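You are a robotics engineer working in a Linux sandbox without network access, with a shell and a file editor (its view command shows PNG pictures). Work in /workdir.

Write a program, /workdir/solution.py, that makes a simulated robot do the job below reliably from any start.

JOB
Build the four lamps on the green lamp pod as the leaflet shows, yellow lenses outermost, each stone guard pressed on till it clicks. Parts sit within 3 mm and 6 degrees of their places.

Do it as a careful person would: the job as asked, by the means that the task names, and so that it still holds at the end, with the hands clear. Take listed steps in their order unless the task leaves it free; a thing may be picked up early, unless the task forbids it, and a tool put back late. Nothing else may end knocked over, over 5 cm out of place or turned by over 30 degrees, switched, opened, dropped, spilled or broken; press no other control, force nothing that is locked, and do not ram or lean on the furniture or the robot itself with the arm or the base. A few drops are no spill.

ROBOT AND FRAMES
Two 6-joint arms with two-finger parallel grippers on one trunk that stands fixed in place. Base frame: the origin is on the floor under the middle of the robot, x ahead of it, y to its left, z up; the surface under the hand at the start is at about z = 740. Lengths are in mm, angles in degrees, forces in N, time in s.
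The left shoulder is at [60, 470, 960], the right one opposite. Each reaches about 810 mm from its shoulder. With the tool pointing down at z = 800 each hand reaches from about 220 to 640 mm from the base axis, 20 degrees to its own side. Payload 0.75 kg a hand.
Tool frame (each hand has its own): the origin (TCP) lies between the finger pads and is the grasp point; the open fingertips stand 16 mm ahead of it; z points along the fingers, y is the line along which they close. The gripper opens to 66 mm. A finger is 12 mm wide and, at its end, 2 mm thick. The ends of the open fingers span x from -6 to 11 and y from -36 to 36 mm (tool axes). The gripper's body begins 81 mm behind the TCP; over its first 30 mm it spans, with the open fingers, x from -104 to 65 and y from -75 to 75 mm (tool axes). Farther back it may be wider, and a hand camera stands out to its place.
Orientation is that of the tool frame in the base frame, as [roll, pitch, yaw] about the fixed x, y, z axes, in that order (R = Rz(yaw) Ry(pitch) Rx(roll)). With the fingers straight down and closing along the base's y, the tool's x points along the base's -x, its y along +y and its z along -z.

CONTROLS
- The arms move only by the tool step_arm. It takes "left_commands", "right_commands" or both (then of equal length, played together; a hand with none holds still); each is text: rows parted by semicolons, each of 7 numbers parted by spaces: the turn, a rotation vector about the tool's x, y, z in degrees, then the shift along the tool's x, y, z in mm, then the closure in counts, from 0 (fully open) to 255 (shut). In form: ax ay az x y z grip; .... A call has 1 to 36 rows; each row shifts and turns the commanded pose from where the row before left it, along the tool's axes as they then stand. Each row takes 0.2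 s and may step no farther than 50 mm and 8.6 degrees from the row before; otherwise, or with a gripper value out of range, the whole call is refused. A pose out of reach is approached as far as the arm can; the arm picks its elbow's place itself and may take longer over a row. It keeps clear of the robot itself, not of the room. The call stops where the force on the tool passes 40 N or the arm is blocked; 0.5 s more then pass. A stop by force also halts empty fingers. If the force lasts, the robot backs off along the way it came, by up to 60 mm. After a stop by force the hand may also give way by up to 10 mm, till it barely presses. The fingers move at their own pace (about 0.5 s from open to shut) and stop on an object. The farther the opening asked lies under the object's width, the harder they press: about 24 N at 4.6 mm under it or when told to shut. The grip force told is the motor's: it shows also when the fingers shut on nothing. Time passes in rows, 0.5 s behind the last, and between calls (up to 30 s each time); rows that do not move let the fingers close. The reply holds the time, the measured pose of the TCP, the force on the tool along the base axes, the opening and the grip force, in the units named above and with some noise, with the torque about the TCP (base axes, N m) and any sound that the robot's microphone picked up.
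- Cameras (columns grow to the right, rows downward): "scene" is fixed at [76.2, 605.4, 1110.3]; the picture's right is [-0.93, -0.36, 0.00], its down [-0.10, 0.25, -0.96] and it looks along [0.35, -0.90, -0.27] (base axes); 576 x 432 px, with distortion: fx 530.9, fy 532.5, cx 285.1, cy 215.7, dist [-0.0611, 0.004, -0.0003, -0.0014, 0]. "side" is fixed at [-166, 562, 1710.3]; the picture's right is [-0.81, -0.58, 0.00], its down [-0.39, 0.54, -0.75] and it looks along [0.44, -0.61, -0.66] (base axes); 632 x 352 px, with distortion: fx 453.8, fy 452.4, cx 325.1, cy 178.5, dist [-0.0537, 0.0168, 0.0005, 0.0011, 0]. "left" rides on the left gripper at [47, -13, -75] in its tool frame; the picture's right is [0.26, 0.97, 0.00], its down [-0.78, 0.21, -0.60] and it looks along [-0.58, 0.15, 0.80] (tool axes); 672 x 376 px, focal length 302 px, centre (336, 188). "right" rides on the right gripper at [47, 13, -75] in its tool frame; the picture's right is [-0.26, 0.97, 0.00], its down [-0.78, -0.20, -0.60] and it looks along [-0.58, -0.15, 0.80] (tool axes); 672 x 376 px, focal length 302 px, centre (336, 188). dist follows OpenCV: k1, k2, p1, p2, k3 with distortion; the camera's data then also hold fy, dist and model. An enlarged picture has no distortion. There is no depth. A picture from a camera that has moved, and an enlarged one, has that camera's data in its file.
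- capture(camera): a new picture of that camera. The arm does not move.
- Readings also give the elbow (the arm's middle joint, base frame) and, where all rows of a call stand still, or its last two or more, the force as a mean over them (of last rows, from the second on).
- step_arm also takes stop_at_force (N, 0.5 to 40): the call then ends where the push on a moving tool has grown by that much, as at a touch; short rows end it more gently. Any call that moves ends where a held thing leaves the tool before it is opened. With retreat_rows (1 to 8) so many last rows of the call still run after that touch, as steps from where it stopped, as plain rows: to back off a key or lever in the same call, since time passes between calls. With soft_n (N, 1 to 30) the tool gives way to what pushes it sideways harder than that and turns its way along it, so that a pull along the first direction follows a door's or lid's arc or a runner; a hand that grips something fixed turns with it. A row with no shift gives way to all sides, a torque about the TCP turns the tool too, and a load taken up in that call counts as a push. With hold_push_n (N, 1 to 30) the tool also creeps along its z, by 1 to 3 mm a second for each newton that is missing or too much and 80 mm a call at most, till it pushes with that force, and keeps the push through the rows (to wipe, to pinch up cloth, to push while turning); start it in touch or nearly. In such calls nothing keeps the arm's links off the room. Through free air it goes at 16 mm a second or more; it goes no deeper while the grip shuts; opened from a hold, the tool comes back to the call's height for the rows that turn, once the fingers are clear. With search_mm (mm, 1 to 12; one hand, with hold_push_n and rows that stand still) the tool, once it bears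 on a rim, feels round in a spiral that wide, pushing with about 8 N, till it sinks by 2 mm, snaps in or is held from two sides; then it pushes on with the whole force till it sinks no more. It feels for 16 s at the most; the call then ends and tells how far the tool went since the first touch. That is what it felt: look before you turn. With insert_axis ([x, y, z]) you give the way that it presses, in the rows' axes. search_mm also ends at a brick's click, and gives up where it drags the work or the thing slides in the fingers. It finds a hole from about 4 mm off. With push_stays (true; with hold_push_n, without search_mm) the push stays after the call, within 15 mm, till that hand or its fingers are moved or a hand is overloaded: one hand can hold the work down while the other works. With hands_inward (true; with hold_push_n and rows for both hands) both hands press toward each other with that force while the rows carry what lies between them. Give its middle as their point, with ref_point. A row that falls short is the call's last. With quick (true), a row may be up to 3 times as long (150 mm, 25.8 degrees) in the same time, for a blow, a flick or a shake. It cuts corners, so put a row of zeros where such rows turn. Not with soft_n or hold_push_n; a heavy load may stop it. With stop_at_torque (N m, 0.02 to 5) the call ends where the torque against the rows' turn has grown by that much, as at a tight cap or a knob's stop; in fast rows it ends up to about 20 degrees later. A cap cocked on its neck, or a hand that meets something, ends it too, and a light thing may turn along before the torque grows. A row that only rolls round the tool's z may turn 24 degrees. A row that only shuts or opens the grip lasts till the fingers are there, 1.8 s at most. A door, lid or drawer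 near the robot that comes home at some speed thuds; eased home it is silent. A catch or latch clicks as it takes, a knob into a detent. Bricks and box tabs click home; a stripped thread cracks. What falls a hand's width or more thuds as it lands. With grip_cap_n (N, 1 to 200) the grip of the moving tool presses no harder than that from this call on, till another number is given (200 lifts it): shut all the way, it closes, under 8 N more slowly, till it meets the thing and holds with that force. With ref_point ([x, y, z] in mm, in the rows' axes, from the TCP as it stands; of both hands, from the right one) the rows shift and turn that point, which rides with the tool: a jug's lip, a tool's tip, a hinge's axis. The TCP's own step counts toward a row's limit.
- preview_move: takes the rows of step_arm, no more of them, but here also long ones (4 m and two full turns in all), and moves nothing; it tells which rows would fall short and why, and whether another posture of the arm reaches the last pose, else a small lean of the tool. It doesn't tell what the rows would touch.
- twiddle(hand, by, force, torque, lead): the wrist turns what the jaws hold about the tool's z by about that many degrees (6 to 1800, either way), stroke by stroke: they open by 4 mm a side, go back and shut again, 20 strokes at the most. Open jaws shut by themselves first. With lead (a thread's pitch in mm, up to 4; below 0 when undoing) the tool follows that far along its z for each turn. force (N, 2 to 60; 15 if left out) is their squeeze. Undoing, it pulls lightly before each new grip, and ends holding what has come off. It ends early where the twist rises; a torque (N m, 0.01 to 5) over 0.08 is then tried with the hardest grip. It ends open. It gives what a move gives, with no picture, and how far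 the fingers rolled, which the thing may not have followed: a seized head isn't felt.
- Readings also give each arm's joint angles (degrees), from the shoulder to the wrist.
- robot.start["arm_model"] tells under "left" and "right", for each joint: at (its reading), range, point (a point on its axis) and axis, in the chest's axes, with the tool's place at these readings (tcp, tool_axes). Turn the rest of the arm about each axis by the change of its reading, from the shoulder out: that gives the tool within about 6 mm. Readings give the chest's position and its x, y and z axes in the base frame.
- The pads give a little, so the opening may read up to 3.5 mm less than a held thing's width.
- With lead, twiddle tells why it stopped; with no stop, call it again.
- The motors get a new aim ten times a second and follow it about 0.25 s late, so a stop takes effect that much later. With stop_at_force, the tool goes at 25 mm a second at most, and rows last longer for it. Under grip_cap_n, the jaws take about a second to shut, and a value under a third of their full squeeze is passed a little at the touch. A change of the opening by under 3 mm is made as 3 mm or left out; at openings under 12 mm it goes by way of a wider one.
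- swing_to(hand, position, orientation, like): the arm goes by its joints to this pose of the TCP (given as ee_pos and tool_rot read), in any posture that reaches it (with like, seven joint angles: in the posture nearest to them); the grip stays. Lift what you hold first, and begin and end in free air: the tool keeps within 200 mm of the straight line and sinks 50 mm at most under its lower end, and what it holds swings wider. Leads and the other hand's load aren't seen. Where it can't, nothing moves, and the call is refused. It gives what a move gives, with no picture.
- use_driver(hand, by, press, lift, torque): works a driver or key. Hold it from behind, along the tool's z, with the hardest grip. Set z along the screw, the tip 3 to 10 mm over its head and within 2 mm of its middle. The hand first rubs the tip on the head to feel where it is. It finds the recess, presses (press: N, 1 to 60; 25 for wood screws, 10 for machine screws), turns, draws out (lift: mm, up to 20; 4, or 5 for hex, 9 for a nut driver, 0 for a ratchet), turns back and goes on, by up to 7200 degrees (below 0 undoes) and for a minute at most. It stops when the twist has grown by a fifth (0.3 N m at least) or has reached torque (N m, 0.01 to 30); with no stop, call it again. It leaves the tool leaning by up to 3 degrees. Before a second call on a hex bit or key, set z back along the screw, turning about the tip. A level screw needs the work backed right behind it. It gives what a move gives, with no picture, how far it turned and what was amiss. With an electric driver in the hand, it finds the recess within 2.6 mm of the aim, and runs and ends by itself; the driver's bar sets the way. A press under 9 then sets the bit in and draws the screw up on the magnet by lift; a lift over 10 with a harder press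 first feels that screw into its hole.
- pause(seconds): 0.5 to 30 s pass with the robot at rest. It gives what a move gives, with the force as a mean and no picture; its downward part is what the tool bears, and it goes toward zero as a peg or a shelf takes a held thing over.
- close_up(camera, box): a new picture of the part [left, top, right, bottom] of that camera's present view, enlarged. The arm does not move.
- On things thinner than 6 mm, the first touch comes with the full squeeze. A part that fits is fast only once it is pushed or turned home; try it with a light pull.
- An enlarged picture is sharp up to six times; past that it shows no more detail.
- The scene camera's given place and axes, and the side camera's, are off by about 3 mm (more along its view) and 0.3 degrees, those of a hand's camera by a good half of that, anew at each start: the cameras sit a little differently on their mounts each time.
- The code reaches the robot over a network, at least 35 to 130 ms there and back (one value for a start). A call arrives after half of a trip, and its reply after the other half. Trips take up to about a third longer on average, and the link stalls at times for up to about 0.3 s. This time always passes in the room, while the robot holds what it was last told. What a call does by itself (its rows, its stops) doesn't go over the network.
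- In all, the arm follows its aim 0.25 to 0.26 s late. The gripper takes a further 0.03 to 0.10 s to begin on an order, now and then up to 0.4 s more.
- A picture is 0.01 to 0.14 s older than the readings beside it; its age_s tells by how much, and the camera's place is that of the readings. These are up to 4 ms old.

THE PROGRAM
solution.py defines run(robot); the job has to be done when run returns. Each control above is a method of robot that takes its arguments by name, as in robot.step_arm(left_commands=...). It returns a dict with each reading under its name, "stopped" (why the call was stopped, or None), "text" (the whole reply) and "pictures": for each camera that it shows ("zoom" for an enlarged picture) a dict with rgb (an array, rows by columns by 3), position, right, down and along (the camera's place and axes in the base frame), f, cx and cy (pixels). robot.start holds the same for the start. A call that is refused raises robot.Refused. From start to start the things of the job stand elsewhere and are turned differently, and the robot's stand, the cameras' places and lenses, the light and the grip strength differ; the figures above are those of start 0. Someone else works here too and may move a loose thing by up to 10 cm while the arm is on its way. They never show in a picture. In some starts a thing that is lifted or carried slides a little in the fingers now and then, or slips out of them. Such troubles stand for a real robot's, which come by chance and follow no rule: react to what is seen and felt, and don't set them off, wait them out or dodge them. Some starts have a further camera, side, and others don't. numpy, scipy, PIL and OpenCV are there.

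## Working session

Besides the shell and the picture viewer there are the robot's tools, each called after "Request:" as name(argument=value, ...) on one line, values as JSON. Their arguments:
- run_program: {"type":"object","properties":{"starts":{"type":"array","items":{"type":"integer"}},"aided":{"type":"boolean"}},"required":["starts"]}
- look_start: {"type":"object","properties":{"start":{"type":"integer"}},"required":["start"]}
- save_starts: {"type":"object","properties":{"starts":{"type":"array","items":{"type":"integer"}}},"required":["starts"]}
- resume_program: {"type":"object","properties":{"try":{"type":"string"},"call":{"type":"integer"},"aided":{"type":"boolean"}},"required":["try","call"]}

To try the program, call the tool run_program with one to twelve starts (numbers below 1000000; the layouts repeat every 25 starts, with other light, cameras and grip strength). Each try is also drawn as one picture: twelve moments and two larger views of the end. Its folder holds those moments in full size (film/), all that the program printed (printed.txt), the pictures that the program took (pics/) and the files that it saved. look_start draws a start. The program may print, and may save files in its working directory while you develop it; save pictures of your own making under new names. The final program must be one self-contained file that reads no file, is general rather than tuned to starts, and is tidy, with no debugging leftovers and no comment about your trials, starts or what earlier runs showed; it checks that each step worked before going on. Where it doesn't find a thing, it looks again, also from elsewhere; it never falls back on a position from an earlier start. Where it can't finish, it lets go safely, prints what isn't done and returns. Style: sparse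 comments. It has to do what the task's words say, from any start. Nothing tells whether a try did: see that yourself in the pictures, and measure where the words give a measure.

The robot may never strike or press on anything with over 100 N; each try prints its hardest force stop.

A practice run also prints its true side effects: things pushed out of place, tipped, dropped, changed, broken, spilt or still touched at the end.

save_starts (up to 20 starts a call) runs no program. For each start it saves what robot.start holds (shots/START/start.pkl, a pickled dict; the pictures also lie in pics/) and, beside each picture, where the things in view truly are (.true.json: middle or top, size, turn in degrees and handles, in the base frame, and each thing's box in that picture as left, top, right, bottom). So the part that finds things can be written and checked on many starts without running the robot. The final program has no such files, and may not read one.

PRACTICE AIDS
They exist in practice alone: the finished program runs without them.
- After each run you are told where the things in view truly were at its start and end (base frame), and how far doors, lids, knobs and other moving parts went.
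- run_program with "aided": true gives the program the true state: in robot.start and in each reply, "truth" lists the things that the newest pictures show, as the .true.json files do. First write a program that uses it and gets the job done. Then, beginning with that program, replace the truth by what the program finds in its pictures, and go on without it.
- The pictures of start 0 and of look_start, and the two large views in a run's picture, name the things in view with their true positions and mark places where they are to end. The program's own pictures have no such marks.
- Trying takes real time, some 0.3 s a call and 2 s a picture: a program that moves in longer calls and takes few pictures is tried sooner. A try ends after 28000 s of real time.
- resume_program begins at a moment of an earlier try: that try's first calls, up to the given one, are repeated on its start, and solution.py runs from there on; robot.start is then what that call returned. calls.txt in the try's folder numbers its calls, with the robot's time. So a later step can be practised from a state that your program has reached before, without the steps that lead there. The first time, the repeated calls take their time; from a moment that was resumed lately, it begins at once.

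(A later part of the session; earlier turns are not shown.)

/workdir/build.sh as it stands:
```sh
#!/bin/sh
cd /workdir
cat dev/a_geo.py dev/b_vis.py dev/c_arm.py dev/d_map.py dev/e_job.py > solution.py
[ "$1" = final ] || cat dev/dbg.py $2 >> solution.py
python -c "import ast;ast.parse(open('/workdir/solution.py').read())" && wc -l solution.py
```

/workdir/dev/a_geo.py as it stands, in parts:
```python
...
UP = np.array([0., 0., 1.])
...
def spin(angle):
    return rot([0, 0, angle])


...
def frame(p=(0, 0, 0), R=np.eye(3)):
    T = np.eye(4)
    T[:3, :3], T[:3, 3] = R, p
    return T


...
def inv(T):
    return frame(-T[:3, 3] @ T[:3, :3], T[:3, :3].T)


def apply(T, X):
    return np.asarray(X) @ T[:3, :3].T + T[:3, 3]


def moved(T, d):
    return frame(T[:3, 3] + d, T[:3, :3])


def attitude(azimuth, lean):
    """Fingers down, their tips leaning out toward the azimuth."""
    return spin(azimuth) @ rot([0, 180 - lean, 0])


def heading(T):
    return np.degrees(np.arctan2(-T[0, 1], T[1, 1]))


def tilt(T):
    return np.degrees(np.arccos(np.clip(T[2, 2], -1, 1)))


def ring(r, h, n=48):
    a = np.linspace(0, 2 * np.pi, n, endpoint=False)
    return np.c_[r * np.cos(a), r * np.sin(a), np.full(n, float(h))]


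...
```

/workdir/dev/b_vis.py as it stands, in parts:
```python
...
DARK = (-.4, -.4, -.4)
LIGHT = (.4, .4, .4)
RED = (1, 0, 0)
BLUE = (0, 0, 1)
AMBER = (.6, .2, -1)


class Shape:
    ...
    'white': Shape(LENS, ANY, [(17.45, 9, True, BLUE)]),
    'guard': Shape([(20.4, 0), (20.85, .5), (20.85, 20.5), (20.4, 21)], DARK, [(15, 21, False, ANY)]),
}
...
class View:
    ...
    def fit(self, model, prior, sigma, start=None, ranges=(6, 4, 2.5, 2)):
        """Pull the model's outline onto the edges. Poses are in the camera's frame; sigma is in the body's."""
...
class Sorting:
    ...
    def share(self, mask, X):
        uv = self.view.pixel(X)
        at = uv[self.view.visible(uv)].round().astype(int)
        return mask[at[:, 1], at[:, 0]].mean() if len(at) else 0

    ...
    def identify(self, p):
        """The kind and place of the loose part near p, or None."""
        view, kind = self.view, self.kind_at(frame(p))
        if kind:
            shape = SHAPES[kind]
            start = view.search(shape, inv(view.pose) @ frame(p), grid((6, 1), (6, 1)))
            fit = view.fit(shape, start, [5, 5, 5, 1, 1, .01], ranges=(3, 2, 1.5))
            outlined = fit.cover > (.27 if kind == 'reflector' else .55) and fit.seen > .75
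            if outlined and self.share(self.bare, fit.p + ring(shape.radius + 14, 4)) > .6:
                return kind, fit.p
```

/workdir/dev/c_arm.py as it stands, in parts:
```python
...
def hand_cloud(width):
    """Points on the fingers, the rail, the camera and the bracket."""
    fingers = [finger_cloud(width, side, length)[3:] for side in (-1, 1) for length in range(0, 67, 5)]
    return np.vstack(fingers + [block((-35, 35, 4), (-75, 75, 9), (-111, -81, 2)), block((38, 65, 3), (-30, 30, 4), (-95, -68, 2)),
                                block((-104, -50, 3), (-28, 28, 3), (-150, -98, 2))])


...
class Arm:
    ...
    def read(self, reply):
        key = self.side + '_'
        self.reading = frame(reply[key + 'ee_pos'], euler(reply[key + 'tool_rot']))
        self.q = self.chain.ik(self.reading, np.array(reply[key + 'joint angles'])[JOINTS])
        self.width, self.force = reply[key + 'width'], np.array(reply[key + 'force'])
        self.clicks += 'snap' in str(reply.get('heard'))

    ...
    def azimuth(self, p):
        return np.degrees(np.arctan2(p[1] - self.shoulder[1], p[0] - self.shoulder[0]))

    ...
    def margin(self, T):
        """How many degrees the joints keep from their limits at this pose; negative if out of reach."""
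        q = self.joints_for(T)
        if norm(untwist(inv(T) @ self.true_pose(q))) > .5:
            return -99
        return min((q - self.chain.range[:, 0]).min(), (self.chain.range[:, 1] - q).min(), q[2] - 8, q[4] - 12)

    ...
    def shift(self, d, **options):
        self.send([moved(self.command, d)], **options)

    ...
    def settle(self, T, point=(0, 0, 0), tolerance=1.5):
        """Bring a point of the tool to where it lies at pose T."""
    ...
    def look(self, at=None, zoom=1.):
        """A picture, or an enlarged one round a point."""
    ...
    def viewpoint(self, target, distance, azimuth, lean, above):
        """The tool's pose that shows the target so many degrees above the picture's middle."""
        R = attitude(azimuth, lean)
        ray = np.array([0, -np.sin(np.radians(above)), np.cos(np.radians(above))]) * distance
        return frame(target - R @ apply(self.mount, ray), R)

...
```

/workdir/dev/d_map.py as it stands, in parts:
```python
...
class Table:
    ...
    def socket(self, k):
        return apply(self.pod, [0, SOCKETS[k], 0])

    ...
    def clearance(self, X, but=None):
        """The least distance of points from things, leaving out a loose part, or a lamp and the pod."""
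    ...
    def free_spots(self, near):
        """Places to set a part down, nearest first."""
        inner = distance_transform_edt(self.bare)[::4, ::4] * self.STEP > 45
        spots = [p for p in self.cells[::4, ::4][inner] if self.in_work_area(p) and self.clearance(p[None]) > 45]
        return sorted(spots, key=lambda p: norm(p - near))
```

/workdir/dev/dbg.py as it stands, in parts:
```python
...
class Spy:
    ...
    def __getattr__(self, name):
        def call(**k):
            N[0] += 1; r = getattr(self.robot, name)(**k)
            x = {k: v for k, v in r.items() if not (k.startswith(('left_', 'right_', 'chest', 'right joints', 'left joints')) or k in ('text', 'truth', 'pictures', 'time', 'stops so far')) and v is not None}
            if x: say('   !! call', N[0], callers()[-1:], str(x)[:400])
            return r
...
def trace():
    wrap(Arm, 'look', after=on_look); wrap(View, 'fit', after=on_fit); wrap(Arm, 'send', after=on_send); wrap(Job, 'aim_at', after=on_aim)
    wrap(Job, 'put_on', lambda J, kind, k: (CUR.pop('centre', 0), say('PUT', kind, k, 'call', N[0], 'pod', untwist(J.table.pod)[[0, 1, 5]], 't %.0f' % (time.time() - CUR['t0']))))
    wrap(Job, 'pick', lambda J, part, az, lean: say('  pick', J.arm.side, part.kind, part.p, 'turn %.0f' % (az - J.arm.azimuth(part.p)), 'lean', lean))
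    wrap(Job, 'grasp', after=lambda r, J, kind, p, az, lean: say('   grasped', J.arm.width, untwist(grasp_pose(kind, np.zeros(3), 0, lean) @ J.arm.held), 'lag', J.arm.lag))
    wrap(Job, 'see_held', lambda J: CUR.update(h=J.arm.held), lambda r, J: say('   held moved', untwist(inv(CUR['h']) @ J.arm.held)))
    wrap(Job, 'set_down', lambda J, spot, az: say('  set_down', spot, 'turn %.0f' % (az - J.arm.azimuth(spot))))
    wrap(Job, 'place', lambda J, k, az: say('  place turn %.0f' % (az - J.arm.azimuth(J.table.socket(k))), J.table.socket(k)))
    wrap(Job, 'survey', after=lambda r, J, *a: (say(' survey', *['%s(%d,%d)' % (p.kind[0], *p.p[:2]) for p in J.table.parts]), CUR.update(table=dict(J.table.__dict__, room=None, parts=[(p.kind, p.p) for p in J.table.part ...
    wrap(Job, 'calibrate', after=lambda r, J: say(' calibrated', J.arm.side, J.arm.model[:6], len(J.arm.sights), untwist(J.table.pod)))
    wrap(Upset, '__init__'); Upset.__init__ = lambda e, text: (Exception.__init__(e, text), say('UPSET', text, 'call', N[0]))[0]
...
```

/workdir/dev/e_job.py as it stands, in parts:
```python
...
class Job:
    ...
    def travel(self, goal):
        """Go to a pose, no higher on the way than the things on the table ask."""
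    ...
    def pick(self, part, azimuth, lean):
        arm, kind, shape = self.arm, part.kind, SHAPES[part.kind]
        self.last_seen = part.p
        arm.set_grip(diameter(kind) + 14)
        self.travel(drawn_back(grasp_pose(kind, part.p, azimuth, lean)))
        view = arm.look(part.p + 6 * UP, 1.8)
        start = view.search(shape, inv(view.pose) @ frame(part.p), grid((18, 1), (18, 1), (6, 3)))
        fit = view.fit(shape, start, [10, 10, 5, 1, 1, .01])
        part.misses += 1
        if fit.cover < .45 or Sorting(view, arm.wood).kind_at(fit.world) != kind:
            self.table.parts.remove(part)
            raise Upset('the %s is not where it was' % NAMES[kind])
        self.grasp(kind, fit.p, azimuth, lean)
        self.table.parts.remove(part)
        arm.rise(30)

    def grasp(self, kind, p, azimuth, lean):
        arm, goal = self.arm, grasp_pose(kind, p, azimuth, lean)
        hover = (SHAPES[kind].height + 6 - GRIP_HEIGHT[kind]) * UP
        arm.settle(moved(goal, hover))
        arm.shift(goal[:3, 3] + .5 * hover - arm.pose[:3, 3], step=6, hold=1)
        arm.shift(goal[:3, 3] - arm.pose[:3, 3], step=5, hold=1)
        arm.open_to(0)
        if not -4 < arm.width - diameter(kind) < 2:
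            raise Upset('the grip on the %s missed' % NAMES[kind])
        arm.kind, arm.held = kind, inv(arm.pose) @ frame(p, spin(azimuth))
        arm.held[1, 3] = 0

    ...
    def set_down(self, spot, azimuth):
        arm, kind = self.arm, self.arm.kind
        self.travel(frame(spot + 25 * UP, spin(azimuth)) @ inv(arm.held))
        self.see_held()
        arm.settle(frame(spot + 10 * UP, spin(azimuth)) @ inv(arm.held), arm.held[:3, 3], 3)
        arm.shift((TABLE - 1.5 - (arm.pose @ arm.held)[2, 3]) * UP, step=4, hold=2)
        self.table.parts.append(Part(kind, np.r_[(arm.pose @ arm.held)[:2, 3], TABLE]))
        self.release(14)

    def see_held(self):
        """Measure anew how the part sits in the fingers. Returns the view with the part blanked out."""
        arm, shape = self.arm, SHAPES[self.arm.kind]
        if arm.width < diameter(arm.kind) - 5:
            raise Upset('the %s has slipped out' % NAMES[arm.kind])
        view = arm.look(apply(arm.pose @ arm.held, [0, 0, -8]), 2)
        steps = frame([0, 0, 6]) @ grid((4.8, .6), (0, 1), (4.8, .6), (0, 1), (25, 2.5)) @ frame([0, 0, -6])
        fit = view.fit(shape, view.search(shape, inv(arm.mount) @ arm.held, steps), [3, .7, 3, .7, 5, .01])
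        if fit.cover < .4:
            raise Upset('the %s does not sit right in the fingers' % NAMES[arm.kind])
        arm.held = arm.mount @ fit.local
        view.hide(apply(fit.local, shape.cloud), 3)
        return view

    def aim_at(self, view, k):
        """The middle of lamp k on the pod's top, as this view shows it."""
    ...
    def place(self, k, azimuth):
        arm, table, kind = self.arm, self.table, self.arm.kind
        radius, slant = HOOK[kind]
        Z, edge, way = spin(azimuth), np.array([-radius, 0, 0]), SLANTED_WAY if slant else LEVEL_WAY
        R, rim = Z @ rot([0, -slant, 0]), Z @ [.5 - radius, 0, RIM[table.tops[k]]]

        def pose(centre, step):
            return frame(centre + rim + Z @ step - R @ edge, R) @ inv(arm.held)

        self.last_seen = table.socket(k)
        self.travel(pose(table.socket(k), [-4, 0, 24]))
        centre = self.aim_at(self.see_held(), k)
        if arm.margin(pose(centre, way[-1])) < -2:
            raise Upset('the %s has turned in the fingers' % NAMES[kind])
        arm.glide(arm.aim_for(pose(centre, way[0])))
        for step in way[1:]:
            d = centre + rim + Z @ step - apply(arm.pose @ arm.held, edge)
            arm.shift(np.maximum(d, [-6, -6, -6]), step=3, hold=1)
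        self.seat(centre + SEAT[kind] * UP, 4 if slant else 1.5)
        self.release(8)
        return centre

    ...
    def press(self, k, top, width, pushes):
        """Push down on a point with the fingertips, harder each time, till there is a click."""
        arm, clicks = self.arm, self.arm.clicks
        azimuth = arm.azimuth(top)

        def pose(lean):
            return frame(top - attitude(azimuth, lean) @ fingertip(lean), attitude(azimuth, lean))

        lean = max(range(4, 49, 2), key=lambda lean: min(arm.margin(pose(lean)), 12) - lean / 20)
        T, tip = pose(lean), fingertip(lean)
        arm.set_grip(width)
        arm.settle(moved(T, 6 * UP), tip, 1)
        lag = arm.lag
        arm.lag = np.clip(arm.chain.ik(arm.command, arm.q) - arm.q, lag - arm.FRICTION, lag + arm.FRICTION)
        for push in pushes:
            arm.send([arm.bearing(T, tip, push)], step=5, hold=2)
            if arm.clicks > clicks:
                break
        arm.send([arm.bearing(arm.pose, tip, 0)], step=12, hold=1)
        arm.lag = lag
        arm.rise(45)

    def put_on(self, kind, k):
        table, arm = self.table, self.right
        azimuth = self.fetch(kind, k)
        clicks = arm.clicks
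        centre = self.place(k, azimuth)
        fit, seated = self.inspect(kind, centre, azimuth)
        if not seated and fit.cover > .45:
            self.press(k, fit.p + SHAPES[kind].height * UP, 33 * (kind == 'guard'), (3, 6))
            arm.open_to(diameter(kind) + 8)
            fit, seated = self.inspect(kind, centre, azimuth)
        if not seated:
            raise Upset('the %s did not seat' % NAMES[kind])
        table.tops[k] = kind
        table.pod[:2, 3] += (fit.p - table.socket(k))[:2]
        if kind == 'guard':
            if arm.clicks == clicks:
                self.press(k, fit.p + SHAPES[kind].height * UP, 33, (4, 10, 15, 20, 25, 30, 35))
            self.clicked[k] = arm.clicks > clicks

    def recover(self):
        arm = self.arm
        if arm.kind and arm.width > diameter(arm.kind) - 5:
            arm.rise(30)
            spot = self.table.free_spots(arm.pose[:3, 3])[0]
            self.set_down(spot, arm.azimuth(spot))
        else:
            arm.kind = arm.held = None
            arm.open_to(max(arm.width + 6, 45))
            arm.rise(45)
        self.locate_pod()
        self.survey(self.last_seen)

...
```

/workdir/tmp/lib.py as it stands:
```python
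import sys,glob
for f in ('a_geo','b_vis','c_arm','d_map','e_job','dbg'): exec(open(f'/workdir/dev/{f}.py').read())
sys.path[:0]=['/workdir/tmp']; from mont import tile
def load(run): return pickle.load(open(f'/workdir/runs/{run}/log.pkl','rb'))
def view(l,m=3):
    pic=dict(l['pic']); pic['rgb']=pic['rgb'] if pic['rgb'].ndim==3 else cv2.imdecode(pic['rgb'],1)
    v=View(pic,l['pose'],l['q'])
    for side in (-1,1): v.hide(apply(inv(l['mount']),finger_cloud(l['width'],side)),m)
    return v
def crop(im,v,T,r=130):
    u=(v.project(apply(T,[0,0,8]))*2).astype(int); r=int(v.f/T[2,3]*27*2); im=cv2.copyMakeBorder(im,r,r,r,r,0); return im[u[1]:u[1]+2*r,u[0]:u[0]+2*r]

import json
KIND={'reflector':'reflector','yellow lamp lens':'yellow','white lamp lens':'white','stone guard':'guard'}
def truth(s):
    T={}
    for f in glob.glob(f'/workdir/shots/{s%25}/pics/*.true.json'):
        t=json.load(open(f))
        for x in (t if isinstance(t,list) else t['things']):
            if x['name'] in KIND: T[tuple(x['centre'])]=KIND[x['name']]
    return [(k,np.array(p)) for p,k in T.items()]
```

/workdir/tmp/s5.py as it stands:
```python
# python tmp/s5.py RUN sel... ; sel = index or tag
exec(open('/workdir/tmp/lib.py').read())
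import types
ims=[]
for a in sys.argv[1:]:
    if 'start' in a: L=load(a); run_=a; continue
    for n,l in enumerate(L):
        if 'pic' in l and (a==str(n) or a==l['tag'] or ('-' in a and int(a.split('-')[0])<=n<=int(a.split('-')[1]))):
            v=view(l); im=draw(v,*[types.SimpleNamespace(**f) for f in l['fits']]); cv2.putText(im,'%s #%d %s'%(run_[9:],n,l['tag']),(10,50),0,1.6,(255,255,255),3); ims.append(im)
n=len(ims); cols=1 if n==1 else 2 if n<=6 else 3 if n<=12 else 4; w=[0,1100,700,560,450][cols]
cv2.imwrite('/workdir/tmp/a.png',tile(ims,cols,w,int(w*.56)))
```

```bash
cd /workdir && ls runs/021_start4 | head -20; python - <<'E'
s=open('dev/b_vis.py').read()
s=s.replace("AMBER = (.6, .2, -1)\n","AMBER = (.6, .2, -1)\nBLACK = (.35, -1, -.1)\n").replace("LIGHT = (.4, .4, .4)\n","")
s=s.replace("(20.4, 21)], DARK,","(20.4, 21)], BLACK,")
a=s.index("            outlined = fit.cover"); 
s=s[:a]+"""            cover = fit.cover + .3 * (kind == 'reflector')
            free = max(self.share(self.bare, fit.p + ring(shape.radius + gap, 4)) for gap in (14, 22))
            if fit.seen > .75 and min(cover, free) > .55 and cover + free > 1.4:
                return kind, fit.p
"""
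open('dev/b_vis.py','w').write(s)
s=open('dev/e_job.py').read()
s=s.replace("""        if fit.cover < .45 or Sorting""","""        if fit.cover < (.45 if kind == 'reflector' else .65) or Sorting""")
s=s.replace("""        arm.shift(goal[:3, 3] + .5 * hover - arm.pose[:3, 3], step=6, hold=1)
        arm.shift(goal[:3, 3] - arm.pose[:3, 3], step=5, hold=1)
""","""        for share in (.4, 0):
            arm.shift((goal[:3, 3] + share * hover - arm.pose[:3, 3]) * [.5, .5, 1], step=6, hold=1)
""")
s=s.replace("""        self.travel(pose(table.socket(k), [-4, 0, 24]))
        centre = self.aim_at(self.see_held(), k)
""","""        over = pose(table.socket(k), [0, 0, 0])
        self.travel(arm.viewpoint(table.socket(k) + 8 * UP, 140, azimuth, leaning(over), 23))
        centre = self.aim_at(self.see_held(table.socket(k)), k)
""")
s=s.replace("""        for step in way[1:]:
""","""        self.see_held()
        for step in way[1:]:
""")
s=s.replace("""    def see_held(self):""","""    def see_held(self, also=None):""")
s=s.replace("""        view = arm.look(apply(arm.pose @ arm.held, [0, 0, -8]), 2)
""","""        middle = apply(arm.pose @ arm.held, [0, 0, 6])
        view = arm.look(middle, 2) if also is None else arm.look(.7 * also + .3 * middle, 1.6)
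""")
s=s.replace("33 * (kind == 'guard')","34 * (kind == 'guard')").replace("* UP, 33, (4,","* UP, 34, (4,").replace("arm.settle(moved(T, 6 * UP), tip, 1)","arm.settle(moved(T, 6 * UP), tip)")
s=s.replace("""            spot = self.table.free_spots(arm.pose[:3, 3])[0]
            self.set_down(spot, arm.azimuth(spot))
""","""            for spot in self.table.free_spots(arm.pose[:3, 3]):
                T = frame(spot, spin(arm.azimuth(spot))) @ inv(arm.held)
                if arm.margin(T) > 3 and self.table.clearance(apply(T, hand_cloud(55))) > 10:
                    self.set_down(spot, arm.azimuth(spot))
                    break
""")
open('dev/e_job.py','w').write(s)
s=open('dev/a_geo.py').read()
s=s.replace('''def tilt(T):''','''def leaning(T):
    return np.degrees(np.arcsin(-T[2, 0]))


def tilt(T):''')
open('dev/a_geo.py','w').write(s)
s=open('dev/dbg.py').read()
s=s.replace("'stops so far')) and v is not None}","'stops so far', 'taken') or 'times; it has' in k) and v is not None}")
s=s.replace("lambda J: CUR.update(h=J.arm.held), lambda r, J:","lambda J, *a: CUR.update(h=J.arm.held), lambda r, J, *a:")
open('dev/dbg.py','w').write(s)
E
./build.sh; python -c "
exec(open('/workdir/dev/a_geo.py').read()); print(leaning(frame([0,0,0],attitude(30,12))), heading(frame([0,0,0],attitude(30,12))))"
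```

```text
calls.txt
film
film.png
log.pkl
log.txt
pics
printed.txt
solution.py
1213 solution.py
12.0 29.999999999999996
```

Request:
run_program(starts=[0,1,3,7,12,16,18,11])

```text
start 0: the program ran to its end; ended at 171 s after 93 calls; force stops 0; side effects: none; picture: runs/022_start0/film.png
truly, at the start (base frame, mm): reflector middle [334.0, -108.0, 746.0], turned -87.0 degrees; yellow lamp lens middle [446.0, -280.0, 746.0], turned 95.0 degrees; reflector middle [566.0, 116.0, 746.0], turned -74.0 degrees; white lamp lens middle [520.0, 15.0, 746.0], turned -176.0 degrees; reflector middle [414.0, -141.0, 746.0], turned -99.0 degrees; white lamp lens middle [410.0, -74.0, 746.0], turned 150.0 degrees; reflector middle [312.0, -298.0, 746.0], turned 133.0 degrees; yellow lamp lens middle [281.0, -38.0, 746.0], turned 173.0 degrees; stone guard middle [328.0, -222.0, 750.0], turned -170.0 degrees; stone guard middle [544.0, -373.0, 750.0], turned 180.0 degrees; stone guard middle [374.0, -447.0, 750.0], turned 115.0 degrees; stone guard middle [292.0, -161.0, 750.0], turned -180.0 degrees; red terminal middle [417.0, 145.0, 767.0], turned -90.0 degrees; black terminal middle [463.0, 145.0, 767.0], turned -90.0 degrees; terminal board middle [462.0, 145.0, 746.0], turned -90.0 degrees; cell link middle [509.0, 145.0, 766.0], turned -90.0 degrees
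truly, at the end (base frame, mm): reflector middle [450.0, -17.0, 746.0], turned -91.0 degrees; yellow lamp lens middle [446.0, -280.0, 746.0], turned 95.0 degrees; reflector middle [566.0, 116.0, 746.0], turned -74.0 degrees; white lamp lens middle [520.0, 15.0, 746.0], turned -176.0 degrees; reflector middle [515.0, -79.0, 766.0], turned -101.0 degrees; white lamp lens middle [410.0, -74.0, 746.0], turned 150.0 degrees; reflector middle [312.0, -298.0, 746.0], turned 133.0 degrees; yellow lamp lens middle [281.0, -38.0, 746.0], turned 173.0 degrees; stone guard middle [328.0, -222.0, 750.0], turned -170.0 degrees; stone guard middle [544.0, -373.0, 750.0], turned 180.0 degrees; stone guard middle [374.0, -447.0, 750.0], turned 115.0 degrees; stone guard middle [292.0, -161.0, 750.0], turned -180.0 degrees; green cell middle [405.0, 453.0, 759.0], turned -90.0 degrees; green cell middle [405.0, 407.0, 759.0], turned -90.0 degrees; cell strap middle [325.0, 340.0, 749.0], turned -90.0 degrees; green cell middle [405.0, 361.0, 759.0], turned -90.0 degrees
Trying again: the reflector did not seat
Trying again: lamp 4 is not where it was
Trying again: lamp 4 is not where it was

start 1: the program ran to its end; ended at 170 s after 96 calls; force stops 0; side effects: none; picture: runs/022_start1/film.png
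truly, at the start (base frame, mm): reflector middle [457.0, 48.0, 746.0], turned 140.0 degrees; yellow lamp lens middle [240.0, 20.0, 746.0], turned 155.0 degrees; reflector middle [413.0, -17.0, 746.0], turned 20.0 degrees; white lamp lens middle [354.0, -473.0, 746.0], turned 163.0 degrees; reflector middle [344.0, 1.0, 746.0], turned -83.0 degrees; white lamp lens middle [214.0, -244.0, 746.0], turned 48.0 degrees; reflector middle [260.0, 93.0, 746.0], turned -140.0 degrees; yellow lamp lens middle [256.0, -72.0, 746.0], turned -59.0 degrees; stone guard middle [487.0, -457.0, 750.0], turned -55.0 degrees; stone guard middle [380.0, -85.0, 750.0], turned 14.0 degrees; stone guard middle [279.0, -269.0, 750.0], turned -177.0 degrees; stone guard middle [316.0, -188.0, 750.0], turned 173.0 degrees; red terminal middle [367.0, 145.0, 767.0], turned -90.0 degrees; black terminal middle [413.0, 145.0, 767.0], turned -90.0 degrees; cell link middle [459.0, 145.0, 766.0], turned -90.0 degrees; terminal board middle [412.0, 145.0, 746.0], turned -90.0 degrees
truly, at the end (base frame, mm): reflector middle [457.0, 48.0, 746.0], turned 140.0 degrees; yellow lamp lens middle [240.0, 20.0, 746.0], turned 155.0 degrees; reflector middle [539.0, -57.0, 746.0], turned 2.0 degrees; white lamp lens middle [354.0, -473.0, 746.0], turned 163.0 degrees; reflector middle [466.0, -77.0, 766.0], turned -98.0 degrees; white lamp lens middle [214.0, -244.0, 746.0], turned 48.0 degrees; reflector middle [260.0, 93.0, 746.0], turned -140.0 degrees; yellow lamp lens middle [256.0, -72.0, 746.0], turned -59.0 degrees; stone guard middle [487.0, -457.0, 750.0], turned -55.0 degrees; stone guard middle [380.0, -85.0, 750.0], turned 14.0 degrees; stone guard middle [279.0, -269.0, 750.0],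 turned -177.0 degrees; stone guard middle [316.0, -188.0, 750.0], turned 173.0 degrees; green cell middle [355.0, 453.0, 759.0], turned -90.0 degrees; green cell middle [355.0, 407.0, 759.0], turned -90.0 degrees; green cell middle [355.0, 361.0, 759.0], turned -90.0 degrees; cell strap middle [275.0, 340.0, 749.0], turned -90.0 degrees
Trying again: the reflector did not seat
Trying again: lamp 4 is not where it was
Trying again: lamp 4 is not where it was

start 3: the program ran to its end; ended at 211 s after 122 calls; force stops 0; side effects: none; picture: runs/022_start3/film.png
truly, at the start (base frame, mm): reflector middle [314.0, 70.0, 746.0], turned -163.0 degrees; yellow lamp lens middle [587.0, -459.0, 746.0], turned -166.0 degrees; reflector middle [403.0, 137.0, 746.0], turned -162.0 degrees; white lamp lens middle [377.0, -159.0, 746.0], turned -11.0 degrees; reflector middle [462.0, 9.0, 746.0], turned -87.0 degrees; white lamp lens middle [472.0, 77.0, 746.0], turned -112.0 degrees; reflector middle [473.0, -106.0, 746.0], turned -87.0 degrees; yellow lamp lens middle [473.0, -170.0, 746.0], turned -152.0 degrees; stone guard middle [403.0, -60.0, 750.0], turned -123.0 degrees; stone guard middle [602.0, -371.0, 750.0], turned -74.0 degrees; stone guard middle [402.0, -257.0, 750.0], turned -23.0 degrees; stone guard middle [397.0, -425.0, 750.0], turned -169.0 degrees; red terminal middle [467.0, 145.0, 767.0], turned -90.0 degrees; lamp pod middle [565.0, -160.0, 755.0], turned -90.0 degrees; black terminal middle [513.0, 145.0, 767.0], turned -90.0 degrees; green cell middle [455.0, 227.0, 759.0], turned -90.0 degrees
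truly, at the end (base frame, mm): reflector middle [486.0, -99.0, 746.0], turned 174.0 degrees; yellow lamp lens middle [587.0, -459.0, 746.0], turned -166.0 degrees; reflector middle [403.0, 137.0, 746.0], turned -162.0 degrees; white lamp lens middle [377.0, -159.0, 746.0], turned -11.0 degrees; reflector middle [571.0, -75.0, 766.0], turned -99.0 degrees; white lamp lens middle [472.0, 77.0, 746.0], turned -112.0 degrees; reflector middle [569.0, -129.0, 766.0], turned -99.0 degrees; yellow lamp lens middle [473.0, -170.0, 746.0], turned -152.0 degrees; stone guard middle [403.0, -60.0, 750.0], turned -123.0 degrees; stone guard middle [602.0, -371.0, 750.0], turned -74.0 degrees; stone guard middle [402.0, -257.0, 750.0], turned -23.0 degrees; stone guard middle [397.0, -425.0, 750.0], turned -169.0 degrees; cell strap middle [375.0, 340.0, 749.0], turned -90.0 degrees; green cell middle [455.0, 453.0, 759.0], turned -90.0 degrees; green cell middle [455.0, 407.0, 759.0], turned -90.0 degrees; lamp pod middle [568.0, -156.0, 755.0], turned -91.0 degrees
Trying again: the reflector did not seat
Trying again: lamp 3 is not where it was
Trying again: lamp 3 is not where it was

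start 7: the program ran to its end; ended at 759 s after 412 calls; force stops 0; side effects: none; picture: runs/022_start7/film.png
truly, at the start (base frame, mm): reflector middle [467.0, 64.0, 746.0], turned 76.0 degrees; yellow lamp lens middle [601.0, 65.0, 746.0], turned 61.0 degrees; reflector middle [371.0, 15.0, 746.0], turned -152.0 degrees; white lamp lens middle [325.0, -76.0, 746.0], turned 23.0 degrees; reflector middle [377.0, 131.0, 746.0], turned 20.0 degrees; white lamp lens middle [565.0, -352.0, 746.0], turned 148.0 degrees; reflector middle [460.0, -42.0, 746.0], turned -148.0 degrees; yellow lamp lens middle [388.0, -181.0, 746.0], turned -126.0 degrees; stone guard middle [435.0, -429.0, 750.0], turned 49.0 degrees; stone guard middle [474.0, -211.0, 750.0], turned 161.0 degrees; stone guard middle [531.0, -3.0, 750.0], turned -162.0 degrees; stone guard middle [426.0, -280.0, 750.0], turned 83.0 degrees; red terminal middle [467.0, 145.0, 767.0], turned -90.0 degrees; black terminal middle [513.0, 145.0, 767.0], turned -90.0 degrees; green cell middle [455.0, 227.0, 759.0], turned -90.0 degrees; terminal board middle [512.0, 145.0, 746.0], turned -90.0 degrees
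truly, at the end (base frame, mm): reflector middle [593.0, -150.0, 766.0], turned 58.0 degrees; yellow lamp lens middle [597.0, -204.0, 772.0], turned 18.0 degrees; reflector middle [590.0, -96.0, 766.0], turned -163.0 degrees; white lamp lens middle [593.0, -150.0, 772.0], turned -2.0 degrees; reflector middle [596.0, -204.0, 766.0], turned -14.0 degrees; white lamp lens middle [590.0, -96.0, 772.0], turned 172.0 degrees; reflector middle [586.0, -43.0, 766.0], turned -150.0 degrees; yellow lamp lens middle [586.0, -43.0, 772.0], turned -130.0 degrees; stone guard middle [593.0, -151.0, 771.0], turned 71.0 degrees; stone guard middle [586.0, -43.0, 771.0], turned 164.0 degrees; stone guard middle [596.0, -205.0, 771.0], turned -168.0 degrees; stone guard middle [590.0, -97.0, 771.0], turned 85.0 degrees; cell strap middle [375.0, 340.0, 749.0], turned -90.0 degrees; green cell middle [455.0, 453.0, 759.0], turned -90.0 degrees; green cell middle [455.0, 407.0, 759.0], turned -90.0 degrees; cell link middle [457.0, 535.0, 766.0], turned -90.0 degrees
Trying again: the reflector is not where it was
Trying again: lamp 1 is not where it was
Trying again: lamp 1 is not where it was

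start 12: the program ran to its end; ended at 128 s after 61 calls; force stops 0; side effects: none; picture: runs/022_start12/film.png
truly, at the start (base frame, mm): reflector middle [434.0, 77.0, 746.0], turned -42.0 degrees; yellow lamp lens middle [650.0, -336.0, 746.0], turned -93.0 degrees; reflector middle [468.0, -116.0, 746.0], turned 29.0 degrees; white lamp lens middle [577.0, -239.0, 746.0], turned -38.0 degrees; reflector middle [473.0, -249.0, 746.0], turned 37.0 degrees; white lamp lens middle [467.0, -59.0, 746.0], turned -4.0 degrees; reflector middle [520.0, -178.0, 746.0], turned 51.0 degrees; yellow lamp lens middle [604.0, 41.0, 746.0], turned 4.0 degrees; stone guard middle [583.0, -87.0, 750.0], turned 153.0 degrees; stone guard middle [397.0, -221.0, 750.0], turned -100.0 degrees; stone guard middle [469.0, -365.0, 750.0], turned -58.0 degrees; stone guard middle [561.0, -351.0, 750.0], turned 143.0 degrees; lamp pod middle [665.0, -160.0, 755.0], turned -90.0 degrees; red terminal middle [567.0, 145.0, 767.0], turned -90.0 degrees
truly, at the end (base frame, mm): reflector middle [434.0, 77.0, 746.0], turned -42.0 degrees; yellow lamp lens middle [650.0, -336.0, 746.0], turned -93.0 degrees; reflector middle [468.0, -116.0, 746.0], turned 29.0 degrees; white lamp lens middle [577.0, -239.0, 746.0], turned -38.0 degrees; reflector middle [473.0, -249.0, 746.0], turned 37.0 degrees; white lamp lens middle [467.0, -59.0, 746.0], turned -4.0 degrees; reflector middle [520.0, -178.0, 746.0], turned 51.0 degrees; yellow lamp lens middle [604.0, 41.0, 746.0], turned 4.0 degrees; stone guard middle [583.0, -87.0, 750.0], turned 153.0 degrees; stone guard middle [397.0, -221.0, 750.0], turned -100.0 degrees; stone guard middle [469.0, -365.0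, 750.0], turned -58.0 degrees; stone guard middle [561.0, -351.0, 750.0], turned 143.0 degrees; cell strap middle [475.0, 340.0, 749.0], turned -90.0 degrees; green cell middle [555.0, 453.0, 759.0], turned -90.0 degrees; green cell middle [555.0, 407.0, 759.0], turned -90.0 degrees; cell board middle [555.0, 340.0, 746.0], turned -90.0 degrees
Trying again: the hand did not reach its place
Trying again: the reflector is not where it was
Trying again: the reflector is not where it was

start 16: the program crashed; ended at 66 s after 83 calls; force stops 0; side effects: none; picture: runs/022_start16/film.png
truly, at the start (base frame, mm): reflector middle [305.0, 36.0, 746.0], turned 150.0 degrees; yellow lamp lens middle [478.0, -10.0, 746.0], turned -13.0 degrees; reflector middle [196.0, -74.0, 746.0], turned -114.0 degrees; white lamp lens middle [364.0, -34.0, 746.0], turned 106.0 degrees; reflector middle [226.0, 43.0, 746.0], turned 58.0 degrees; white lamp lens middle [229.0, -167.0, 746.0], turned -126.0 degrees; reflector middle [302.0, -67.0, 746.0], turned -173.0 degrees; yellow lamp lens middle [461.0, 63.0, 746.0], turned 117.0 degrees; stone guard middle [393.0, -504.0, 750.0], turned -87.0 degrees; stone guard middle [374.0, -228.0, 750.0], turned -73.0 degrees; stone guard middle [500.0, -331.0, 750.0], turned -64.0 degrees; stone guard middle [307.0, -349.0, 750.0], turned -56.0 degrees; red terminal middle [367.0, 145.0, 767.0], turned -90.0 degrees; black terminal middle [413.0, 145.0, 767.0], turned -90.0 degrees; cell link middle [459.0, 145.0, 766.0], turned -90.0 degrees; terminal board middle [412.0, 145.0, 746.0], turned -90.0 degrees
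truly, at the end (base frame, mm): reflector middle [305.0, 36.0, 746.0], turned 150.0 degrees; yellow lamp lens middle [478.0, -10.0, 746.0], turned -13.0 degrees; reflector middle [196.0, -74.0, 746.0], turned -114.0 degrees; white lamp lens middle [364.0, -34.0, 746.0], turned 106.0 degrees; reflector middle [226.0, 43.0, 746.0], turned 58.0 degrees; white lamp lens middle [229.0, -167.0, 746.0], turned -126.0 degrees; reflector middle [302.0, -67.0, 746.0], turned -173.0 degrees; yellow lamp lens middle [461.0, 63.0, 746.0], turned 117.0 degrees; stone guard middle [393.0, -504.0, 750.0], turned -87.0 degrees; stone guard middle [374.0, -228.0, 750.0], turned -73.0 degrees; stone guard middle [500.0, -331.0, 750.0], turned -64.0 degrees; stone guard middle [307.0, -349.0, 750.0], turned -56.0 degrees; lamp pod middle [465.0, -160.0, 755.0], turned -90.0 degrees; green cell middle [355.0, 407.0, 759.0], turned -90.0 degrees; green cell middle [355.0, 361.0, 759.0], turned -90.0 degrees; cell strap middle [275.0, 340.0, 749.0], turned -90.0 degrees
Trying again: no reflector was found within reach
Traceback (most recent call last):
  File "solution.py", line 1133, in build
    self.put_on(kinds[k], k)
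    ~~~~~~~~~~~^^^^^^^^^^^^^
  File "solution.py", line 1167, in g
    r = f(self, *a, **k)
  File "solution.py", line 1091, in put_on
    azimuth = self.fetch(kind, k)
  File "solution.py", line 946, in fetch
    raise Upset('no %s was found within reach' % NAMES[kind])
<run_path>.Upset: no reflector was found within reach

During handling of the above exception, another exception occurred:

Traceback (most recent call last):
  File "solution.py", line 1210, in run
    try: plain_run(Spy(robot))
         ~~~~~~~~~^^^^^^^^^^^^
  File "solution.py", line 1144, in run
    Job(robot).build()
    ~~~~~~~~~~~~~~~~^^
  File "solution.py", line 1137, in build
    self.recover()
    ~~~~~~~~~~~~^^
  File "solution.py", line 1122, in recover
    self.survey(self.last_seen)
                ^^^^^^^^^^^^^^
AttributeError: 'Job' object has no attribute 'last_seen'

start 18: the program ran to its end; ended at 397 s after 232 calls; force stops 0; side effects: none; picture: runs/022_start18/film.png
truly, at the start (base frame, mm): reflector middle [329.0, -4.0, 746.0], turned -179.0 degrees; yellow lamp lens middle [506.0, -453.0, 746.0], turned 34.0 degrees; reflector middle [305.0, -205.0, 746.0], turned 122.0 degrees; white lamp lens middle [387.0, -244.0, 746.0], turned -80.0 degrees; reflector middle [219.0, 47.0, 746.0], turned -20.0 degrees; white lamp lens middle [359.0, -138.0, 746.0], turned 88.0 degrees; reflector middle [543.0, -97.0, 746.0], turned -90.0 degrees; yellow lamp lens middle [276.0, -116.0, 746.0], turned -87.0 degrees; stone guard middle [312.0, -267.0, 750.0], turned 92.0 degrees; stone guard middle [389.0, -318.0, 750.0], turned 89.0 degrees; stone guard middle [311.0, -330.0, 750.0], turned -166.0 degrees; stone guard middle [270.0, -450.0, 750.0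], turned 87.0 degrees; red terminal middle [367.0, 95.0, 767.0], turned -90.0 degrees; black terminal middle [413.0, 95.0, 767.0], turned -90.0 degrees; terminal board middle [412.0, 95.0, 746.0], turned -90.0 degrees; cell link middle [459.0, 95.0, 766.0], turned -90.0 degrees
truly, at the end (base frame, mm): reflector middle [472.0, -174.0, 766.0], turned 156.0 degrees; yellow lamp lens middle [506.0, -453.0, 746.0], turned 34.0 degrees; reflector middle [474.0, -121.0, 766.0], turned 115.0 degrees; white lamp lens middle [387.0, -244.0, 746.0], turned -80.0 degrees; reflector middle [471.0, -228.0, 766.0], turned -3.0 degrees; white lamp lens middle [359.0, -138.0, 746.0], turned 88.0 degrees; reflector middle [510.0, -154.0, 756.0], turned -132.0 degrees; yellow lamp lens middle [276.0, -116.0, 746.0], turned -87.0 degrees; stone guard middle [312.0, -267.0, 750.0], turned 92.0 degrees; stone guard middle [389.0, -318.0, 750.0], turned 89.0 degrees; stone guard middle [311.0, -330.0, 750.0], turned -166.0 degrees; stone guard middle [270.0, -450.0, 750.0], turned 87.0 degrees; cell link middle [357.0, 485.0, 766.0], turned -90.0 degrees; green cell middle [355.0, 403.0, 759.0], turned -90.0 degrees; green cell middle [355.0, 357.0, 759.0], turned -90.0 degrees; green cell middle [355.0, 311.0, 759.0], turned -90.0 degrees
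Trying again: the reflector did not seat
Trying again: lamp 3 is not where it was
Trying again: the reflector did not seat
Trying again: no reflector was found within reach
Trying again: the reflector is not where it was

start 11: the program ran to its end; ended at 384 s after 214 calls; force stops 0; side effects: none; picture: runs/022_start11/film.png
truly, at the start (base frame, mm): reflector middle [315.0, -47.0, 746.0], turned -107.0 degrees; yellow lamp lens middle [387.0, 76.0, 746.0], turned 106.0 degrees; reflector middle [485.0, -262.0, 746.0], turned -158.0 degrees; white lamp lens middle [343.0, -255.0, 746.0], turned 85.0 degrees; reflector middle [582.0, 80.0, 746.0], turned -103.0 degrees; white lamp lens middle [412.0, -197.0, 746.0], turned -18.0 degrees; reflector middle [333.0, -104.0, 746.0], turned -116.0 degrees; yellow lamp lens middle [363.0, 12.0, 746.0], turned 114.0 degrees; stone guard middle [320.0, -373.0, 750.0], turned -42.0 degrees; stone guard middle [461.0, -96.0, 750.0], turned -5.0 degrees; stone guard middle [437.0, -22.0, 750.0], turned 63.0 degrees; stone guard middle [421.0, -352.0, 750.0], turned 46.0 degrees; red terminal middle [467.0, 145.0, 767.0], turned -90.0 degrees; black terminal middle [513.0, 145.0, 767.0], turned -90.0 degrees; terminal board middle [512.0, 145.0, 746.0], turned -90.0 degrees; green cell middle [455.0, 227.0, 759.0], turned -90.0 degrees
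truly, at the end (base frame, mm): reflector middle [569.0, -183.0, 766.0], turned -136.0 degrees; yellow lamp lens middle [387.0, 76.0, 746.0], turned 106.0 degrees; reflector middle [569.0, -75.0, 766.0], turned -145.0 degrees; white lamp lens middle [343.0, -255.0, 746.0], turned 85.0 degrees; reflector middle [577.0, -177.0, 779.0], turned -139.0 degrees; white lamp lens middle [412.0, -197.0, 746.0], turned -18.0 degrees; reflector middle [569.0, -129.0, 766.0], turned -134.0 degrees; yellow lamp lens middle [363.0, 12.0, 746.0], turned 114.0 degrees; stone guard middle [320.0, -373.0, 750.0], turned -42.0 degrees; stone guard middle [461.0, -96.0, 750.0], turned -5.0 degrees; stone guard middle [437.0, -22.0, 750.0], turned 63.0 degrees; stone guard middle [421.0, -352.0, 750.0], turned 46.0 degrees; cell strap middle [375.0, 340.0, 749.0], turned -90.0 degrees; green cell middle [455.0, 453.0, 759.0], turned -90.0 degrees; green cell middle [455.0, 407.0, 759.0], turned -90.0 degrees; cell link middle [457.0, 535.0, 766.0], turned -90.0 degrees
Trying again: the reflector did not seat
Trying again: the reflector did not seat
Trying again: the reflector is not where it was
```

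```bash
cd /workdir && for s in 0 1 3 11; do echo "== $s"; grep -B16 -m1 "did not seat" runs/022_start$s/log.txt | cut -c1-130 | grep -v "^      "; done; echo == 16; grep -v "^   #" runs/022_start16/log.txt | cut -c1-250 | head; echo == 12; tail -n +10 runs/022_start12/log.txt | cut -c1-250
```

```text
== 0
   #13 pick reflector [ 405.3 -135.6  739.3] tilt 0.9 cov 0.89 1.00
   grasped 29.20 [-1.3  0.  -0.2  0.4  0.2 -0.1] lag [ 0.4  0.2 -0.4  0.3 -0.2  0.1]
  place turn 0 [505.4 -71.2 760. ]
   #14 see_held reflector [506.9 -69.1 809.4] tilt 0.8 cov 0.78 0.81
   held moved [ 0.3 -0.  -0.1  0.1 -0.9 -0. ]
   #14 aim_at socket [505.5 -71.7 759.7] tilt 0.1 cov 1.00 0.77
   #15 see_held reflector [503.4 -78.1 779.1] tilt 0.2 cov 0.73 0.82
   held moved [ 0.1  0.  -0.1  0.  -0.   0. ]
   #16 inspect reflector [506.6 -70.7 758.5] tilt 10.0 cov 0.44 1.00
UPSET the reflector did not seat call 46
== 1
   held moved [ 1.1  0.   0.4  0.1 -1.1 -0. ]
   #14 aim_at socket [466.2 -82.9 759.4] tilt 0.2 cov 1.00 1.00
   #15 see_held reflector [463.7 -87.6 782.1] tilt 0.8 cov 0.56 0.78
   held moved [ 0.1  0.1 -0.3  0.3 -0.2 -0. ]
   #16 inspect reflector [468.  -79.8 759. ] tilt 9.1 cov 0.38 1.00
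UPSET the reflector did not seat call 50
== 3
   held moved [-0.  -0.   0.1  0.1 -1.   0. ]
   #20 aim_at socket [ 560.1 -124.4  760. ] tilt 0.0 cov 1.00 0.77
   #21 see_held reflector [ 557.  -128.1  780. ] tilt 0.5 cov 0.68 0.83
   held moved [ 0.2  0.1 -0.3  0.2 -0.1  0. ]
   #22 inspect reflector [ 565.5 -121.   758.2] tilt 15.0 cov 0.44 1.00
UPSET the reflector did not seat call 75
== 11
   #25 see_held reflector [ 555.9 -188.5  781. ] tilt 0.8 cov 0.74 0.78
   held moved [ 0.   0.  -0.   0.1 -0.  -0. ]
   #26 inspect reflector [ 563.9 -185.1  757.5] tilt 15.4 cov 0.48 1.00
   #27 inspect reflector [ 565.2 -184.1  758.5] tilt 12.2 cov 0.58 1.00
UPSET the reflector did not seat call 109
== 16
   !! call 12 ['travel'] {'right hand out of reach, approached as far as the arm can': "row 9 (row 9: the arm can't take that pose from this posture; short by 18.0 mm and 3.0 degrees)"}
 calibrated right [ 0.   0.3 -0.  -1.6 -0.3  0.2] 7 [ 468.8 -167.9  760.     0.     0.    -0.9]
   !! call 18 ['travel'] {'right hand out of reach, approached as far as the arm can': 'row 1 (row 1: the arm is stretched; short by 22.0 mm and 3.0 degrees)'}
   !! call 20 ['travel'] {'right hand out of reach, approached as far as the arm can': 'row 1 (row 1: the arm is stretched; short by 39.0 mm and 4.0 degrees)'}
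   !! call 22 ['travel'] {'right hand out of reach, approached as far as the arm can': 'row 1 (row 1: the arm is stretched; short by 31.0 mm and 2.0 degrees)'}
   !! call 24 ['travel'] {'right hand out of reach, approached as far as the arm can': 'row 1 (row 1: the arm is stretched; short by 38.0 mm and 2.0 degrees)'}
 survey
PUT reflector 3 call 25 pod [ 468.8 -167.9   -0.9] t 27
   !! call 26 ['travel'] {'right hand out of reach, approached as far as the arm can': 'row 1 (row 1: the arm is stretched; short by 33.0 mm and 2.0 degrees)'}
   !! call 28 ['travel'] {'right hand out of reach, approached as far as the arm can': 'row 1 (row 1: the arm is stretched; short by 39.0 mm and 2.0 degrees)'}
== 12
 calibrated right [-0.   0.4 -0.3  1.4 -0.5 -0.9] 7 [ 663.5 -154.6  760.     0.     0.     0.3]
 survey r(430,79) g(562,-346) r(466,-110) w(466,-53) g(397,-215) y(649,-328) w(576,-232) g(469,-360) g(582,-79) r(519,-171) r(473,-247) y(602,49)
PUT reflector 3 call 33 pod [ 663.5 -154.6    0.3] t 44
  pick right reflector [ 473.9 -247.1  740. ] turn 15 lean 44
   !! call 34 ['travel'] {'right hand out of reach, approached as far as the arm can': "row 11 (row 11: the arm can't take that pose from this posture; short by 19.0 mm and 5.0 degrees)"}
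   #17 pick reflector [ 472.8 -244.7  739.8] tilt 0.0 cov 0.83 0.26
UPSET the hand did not reach its place call 39
   !! call 41 ['recover'] {'right hand out of reach, approached as far as the arm can': "row 1 (row 1: the arm can't take that pose from this posture; short by 15.0 mm and 5.0 degrees)"}
   #18 see_pod [ 663.7 -154.5  760. ] tilt 0.2 cov 0.99 0.89
 survey r(430,79) y(649,-328) y(602,49) g(560,-347) w(574,-233) g(581,-81) g(468,-361) r(516,-172) r(470,-243) r(463,-111) w(464,-53) g(395,-216)
PUT reflector 3 call 45 pod [ 663.7 -154.5    0.2] t 64
  pick right reflector [ 470.4 -243.5  740. ] turn 15 lean 44
   !! call 46 ['travel'] {'right hand out of reach, approached as far as the arm can': "row 12 (row 12: the arm can't take that pose from this posture; short by 8.0 mm and 2.0 degrees)"}
   #20 pick reflector [ 476.1 -248.5  736.7] tilt 0.1 cov 0.70 0.17
UPSET the reflector is not where it was call 47
   !! call 50 ['travel'] {'right hand out of reach, approached as far as the arm can': 'row 12 (row 12: joint 2 at its end (1 is at the shoulder); short by 7.0 mm and 0.0 degrees)'}
   #21 see_pod [ 664.  -154.4  762.7] tilt 0.6 cov 0.99 0.97
 survey y(649,-328) y(602,49) g(560,-347) g(581,-81) g(468,-361) w(577,-235) r(432,79) r(519,-173) w(466,-54) r(467,-112) r(473,-245) g(397,-216)
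PUT reflector 3 call 53 pod [ 664.  -154.4    0.2] t 79
  pick right reflector [ 473.2 -245.5  739.9] turn 15 lean 44
   !! call 54 ['travel'] {'right hand out of reach, approached as far as the arm can': 'row 2 (row 2: joint 5 at its end (1 is at the shoulder); short by 36.0 mm and 7.0 degrees)'}
   #23 pick reflector [ 480.2 -248.4  733.8] tilt 0.0 cov 0.42 0.40
UPSET the reflector is not where it was call 55
   !! call 57 ['recover'] {'right hand out of reach, approached as far as the arm can': 'row 1 (row 1: joint 5 at its end (1 is at the shoulder); short by 28.0 mm and 8.0 degrees)'}
   #24 see_pod [ 663.8 -154.4  760.2] tilt 0.2 cov 1.00 0.84
 survey y(602,49) r(432,79) w(466,-54) y(648,-329) g(561,-346) w(576,-233) g(469,-360) g(582,-80) r(518,-171) r(470,-243) r(464,-110) g(396,-216)
END call 61 t 91
```

```bash
cd /workdir && grep -h "inspect refl" runs/022_*/log.txt | awk '{print $(NF-3),$(NF-1)}' | tr '\n' ';'; python tmp/s5.py 022_start0 inspect 022_start1 inspect 022_start3 inspect 022_start11 inspect
```

```text
10.0 0.44;9.1 0.38;1.0 0.86;1.4 0.75;15.4 0.48;12.2 0.58;25.6 0.36;3.2 0.71;14.9 0.50;10.5 0.44;4.6 0.94;14.0 0.45;3.1 0.67;15.0 0.44;2.7 0.69;2.7 0.69;2.2 0.68;1.3 0.65;
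```

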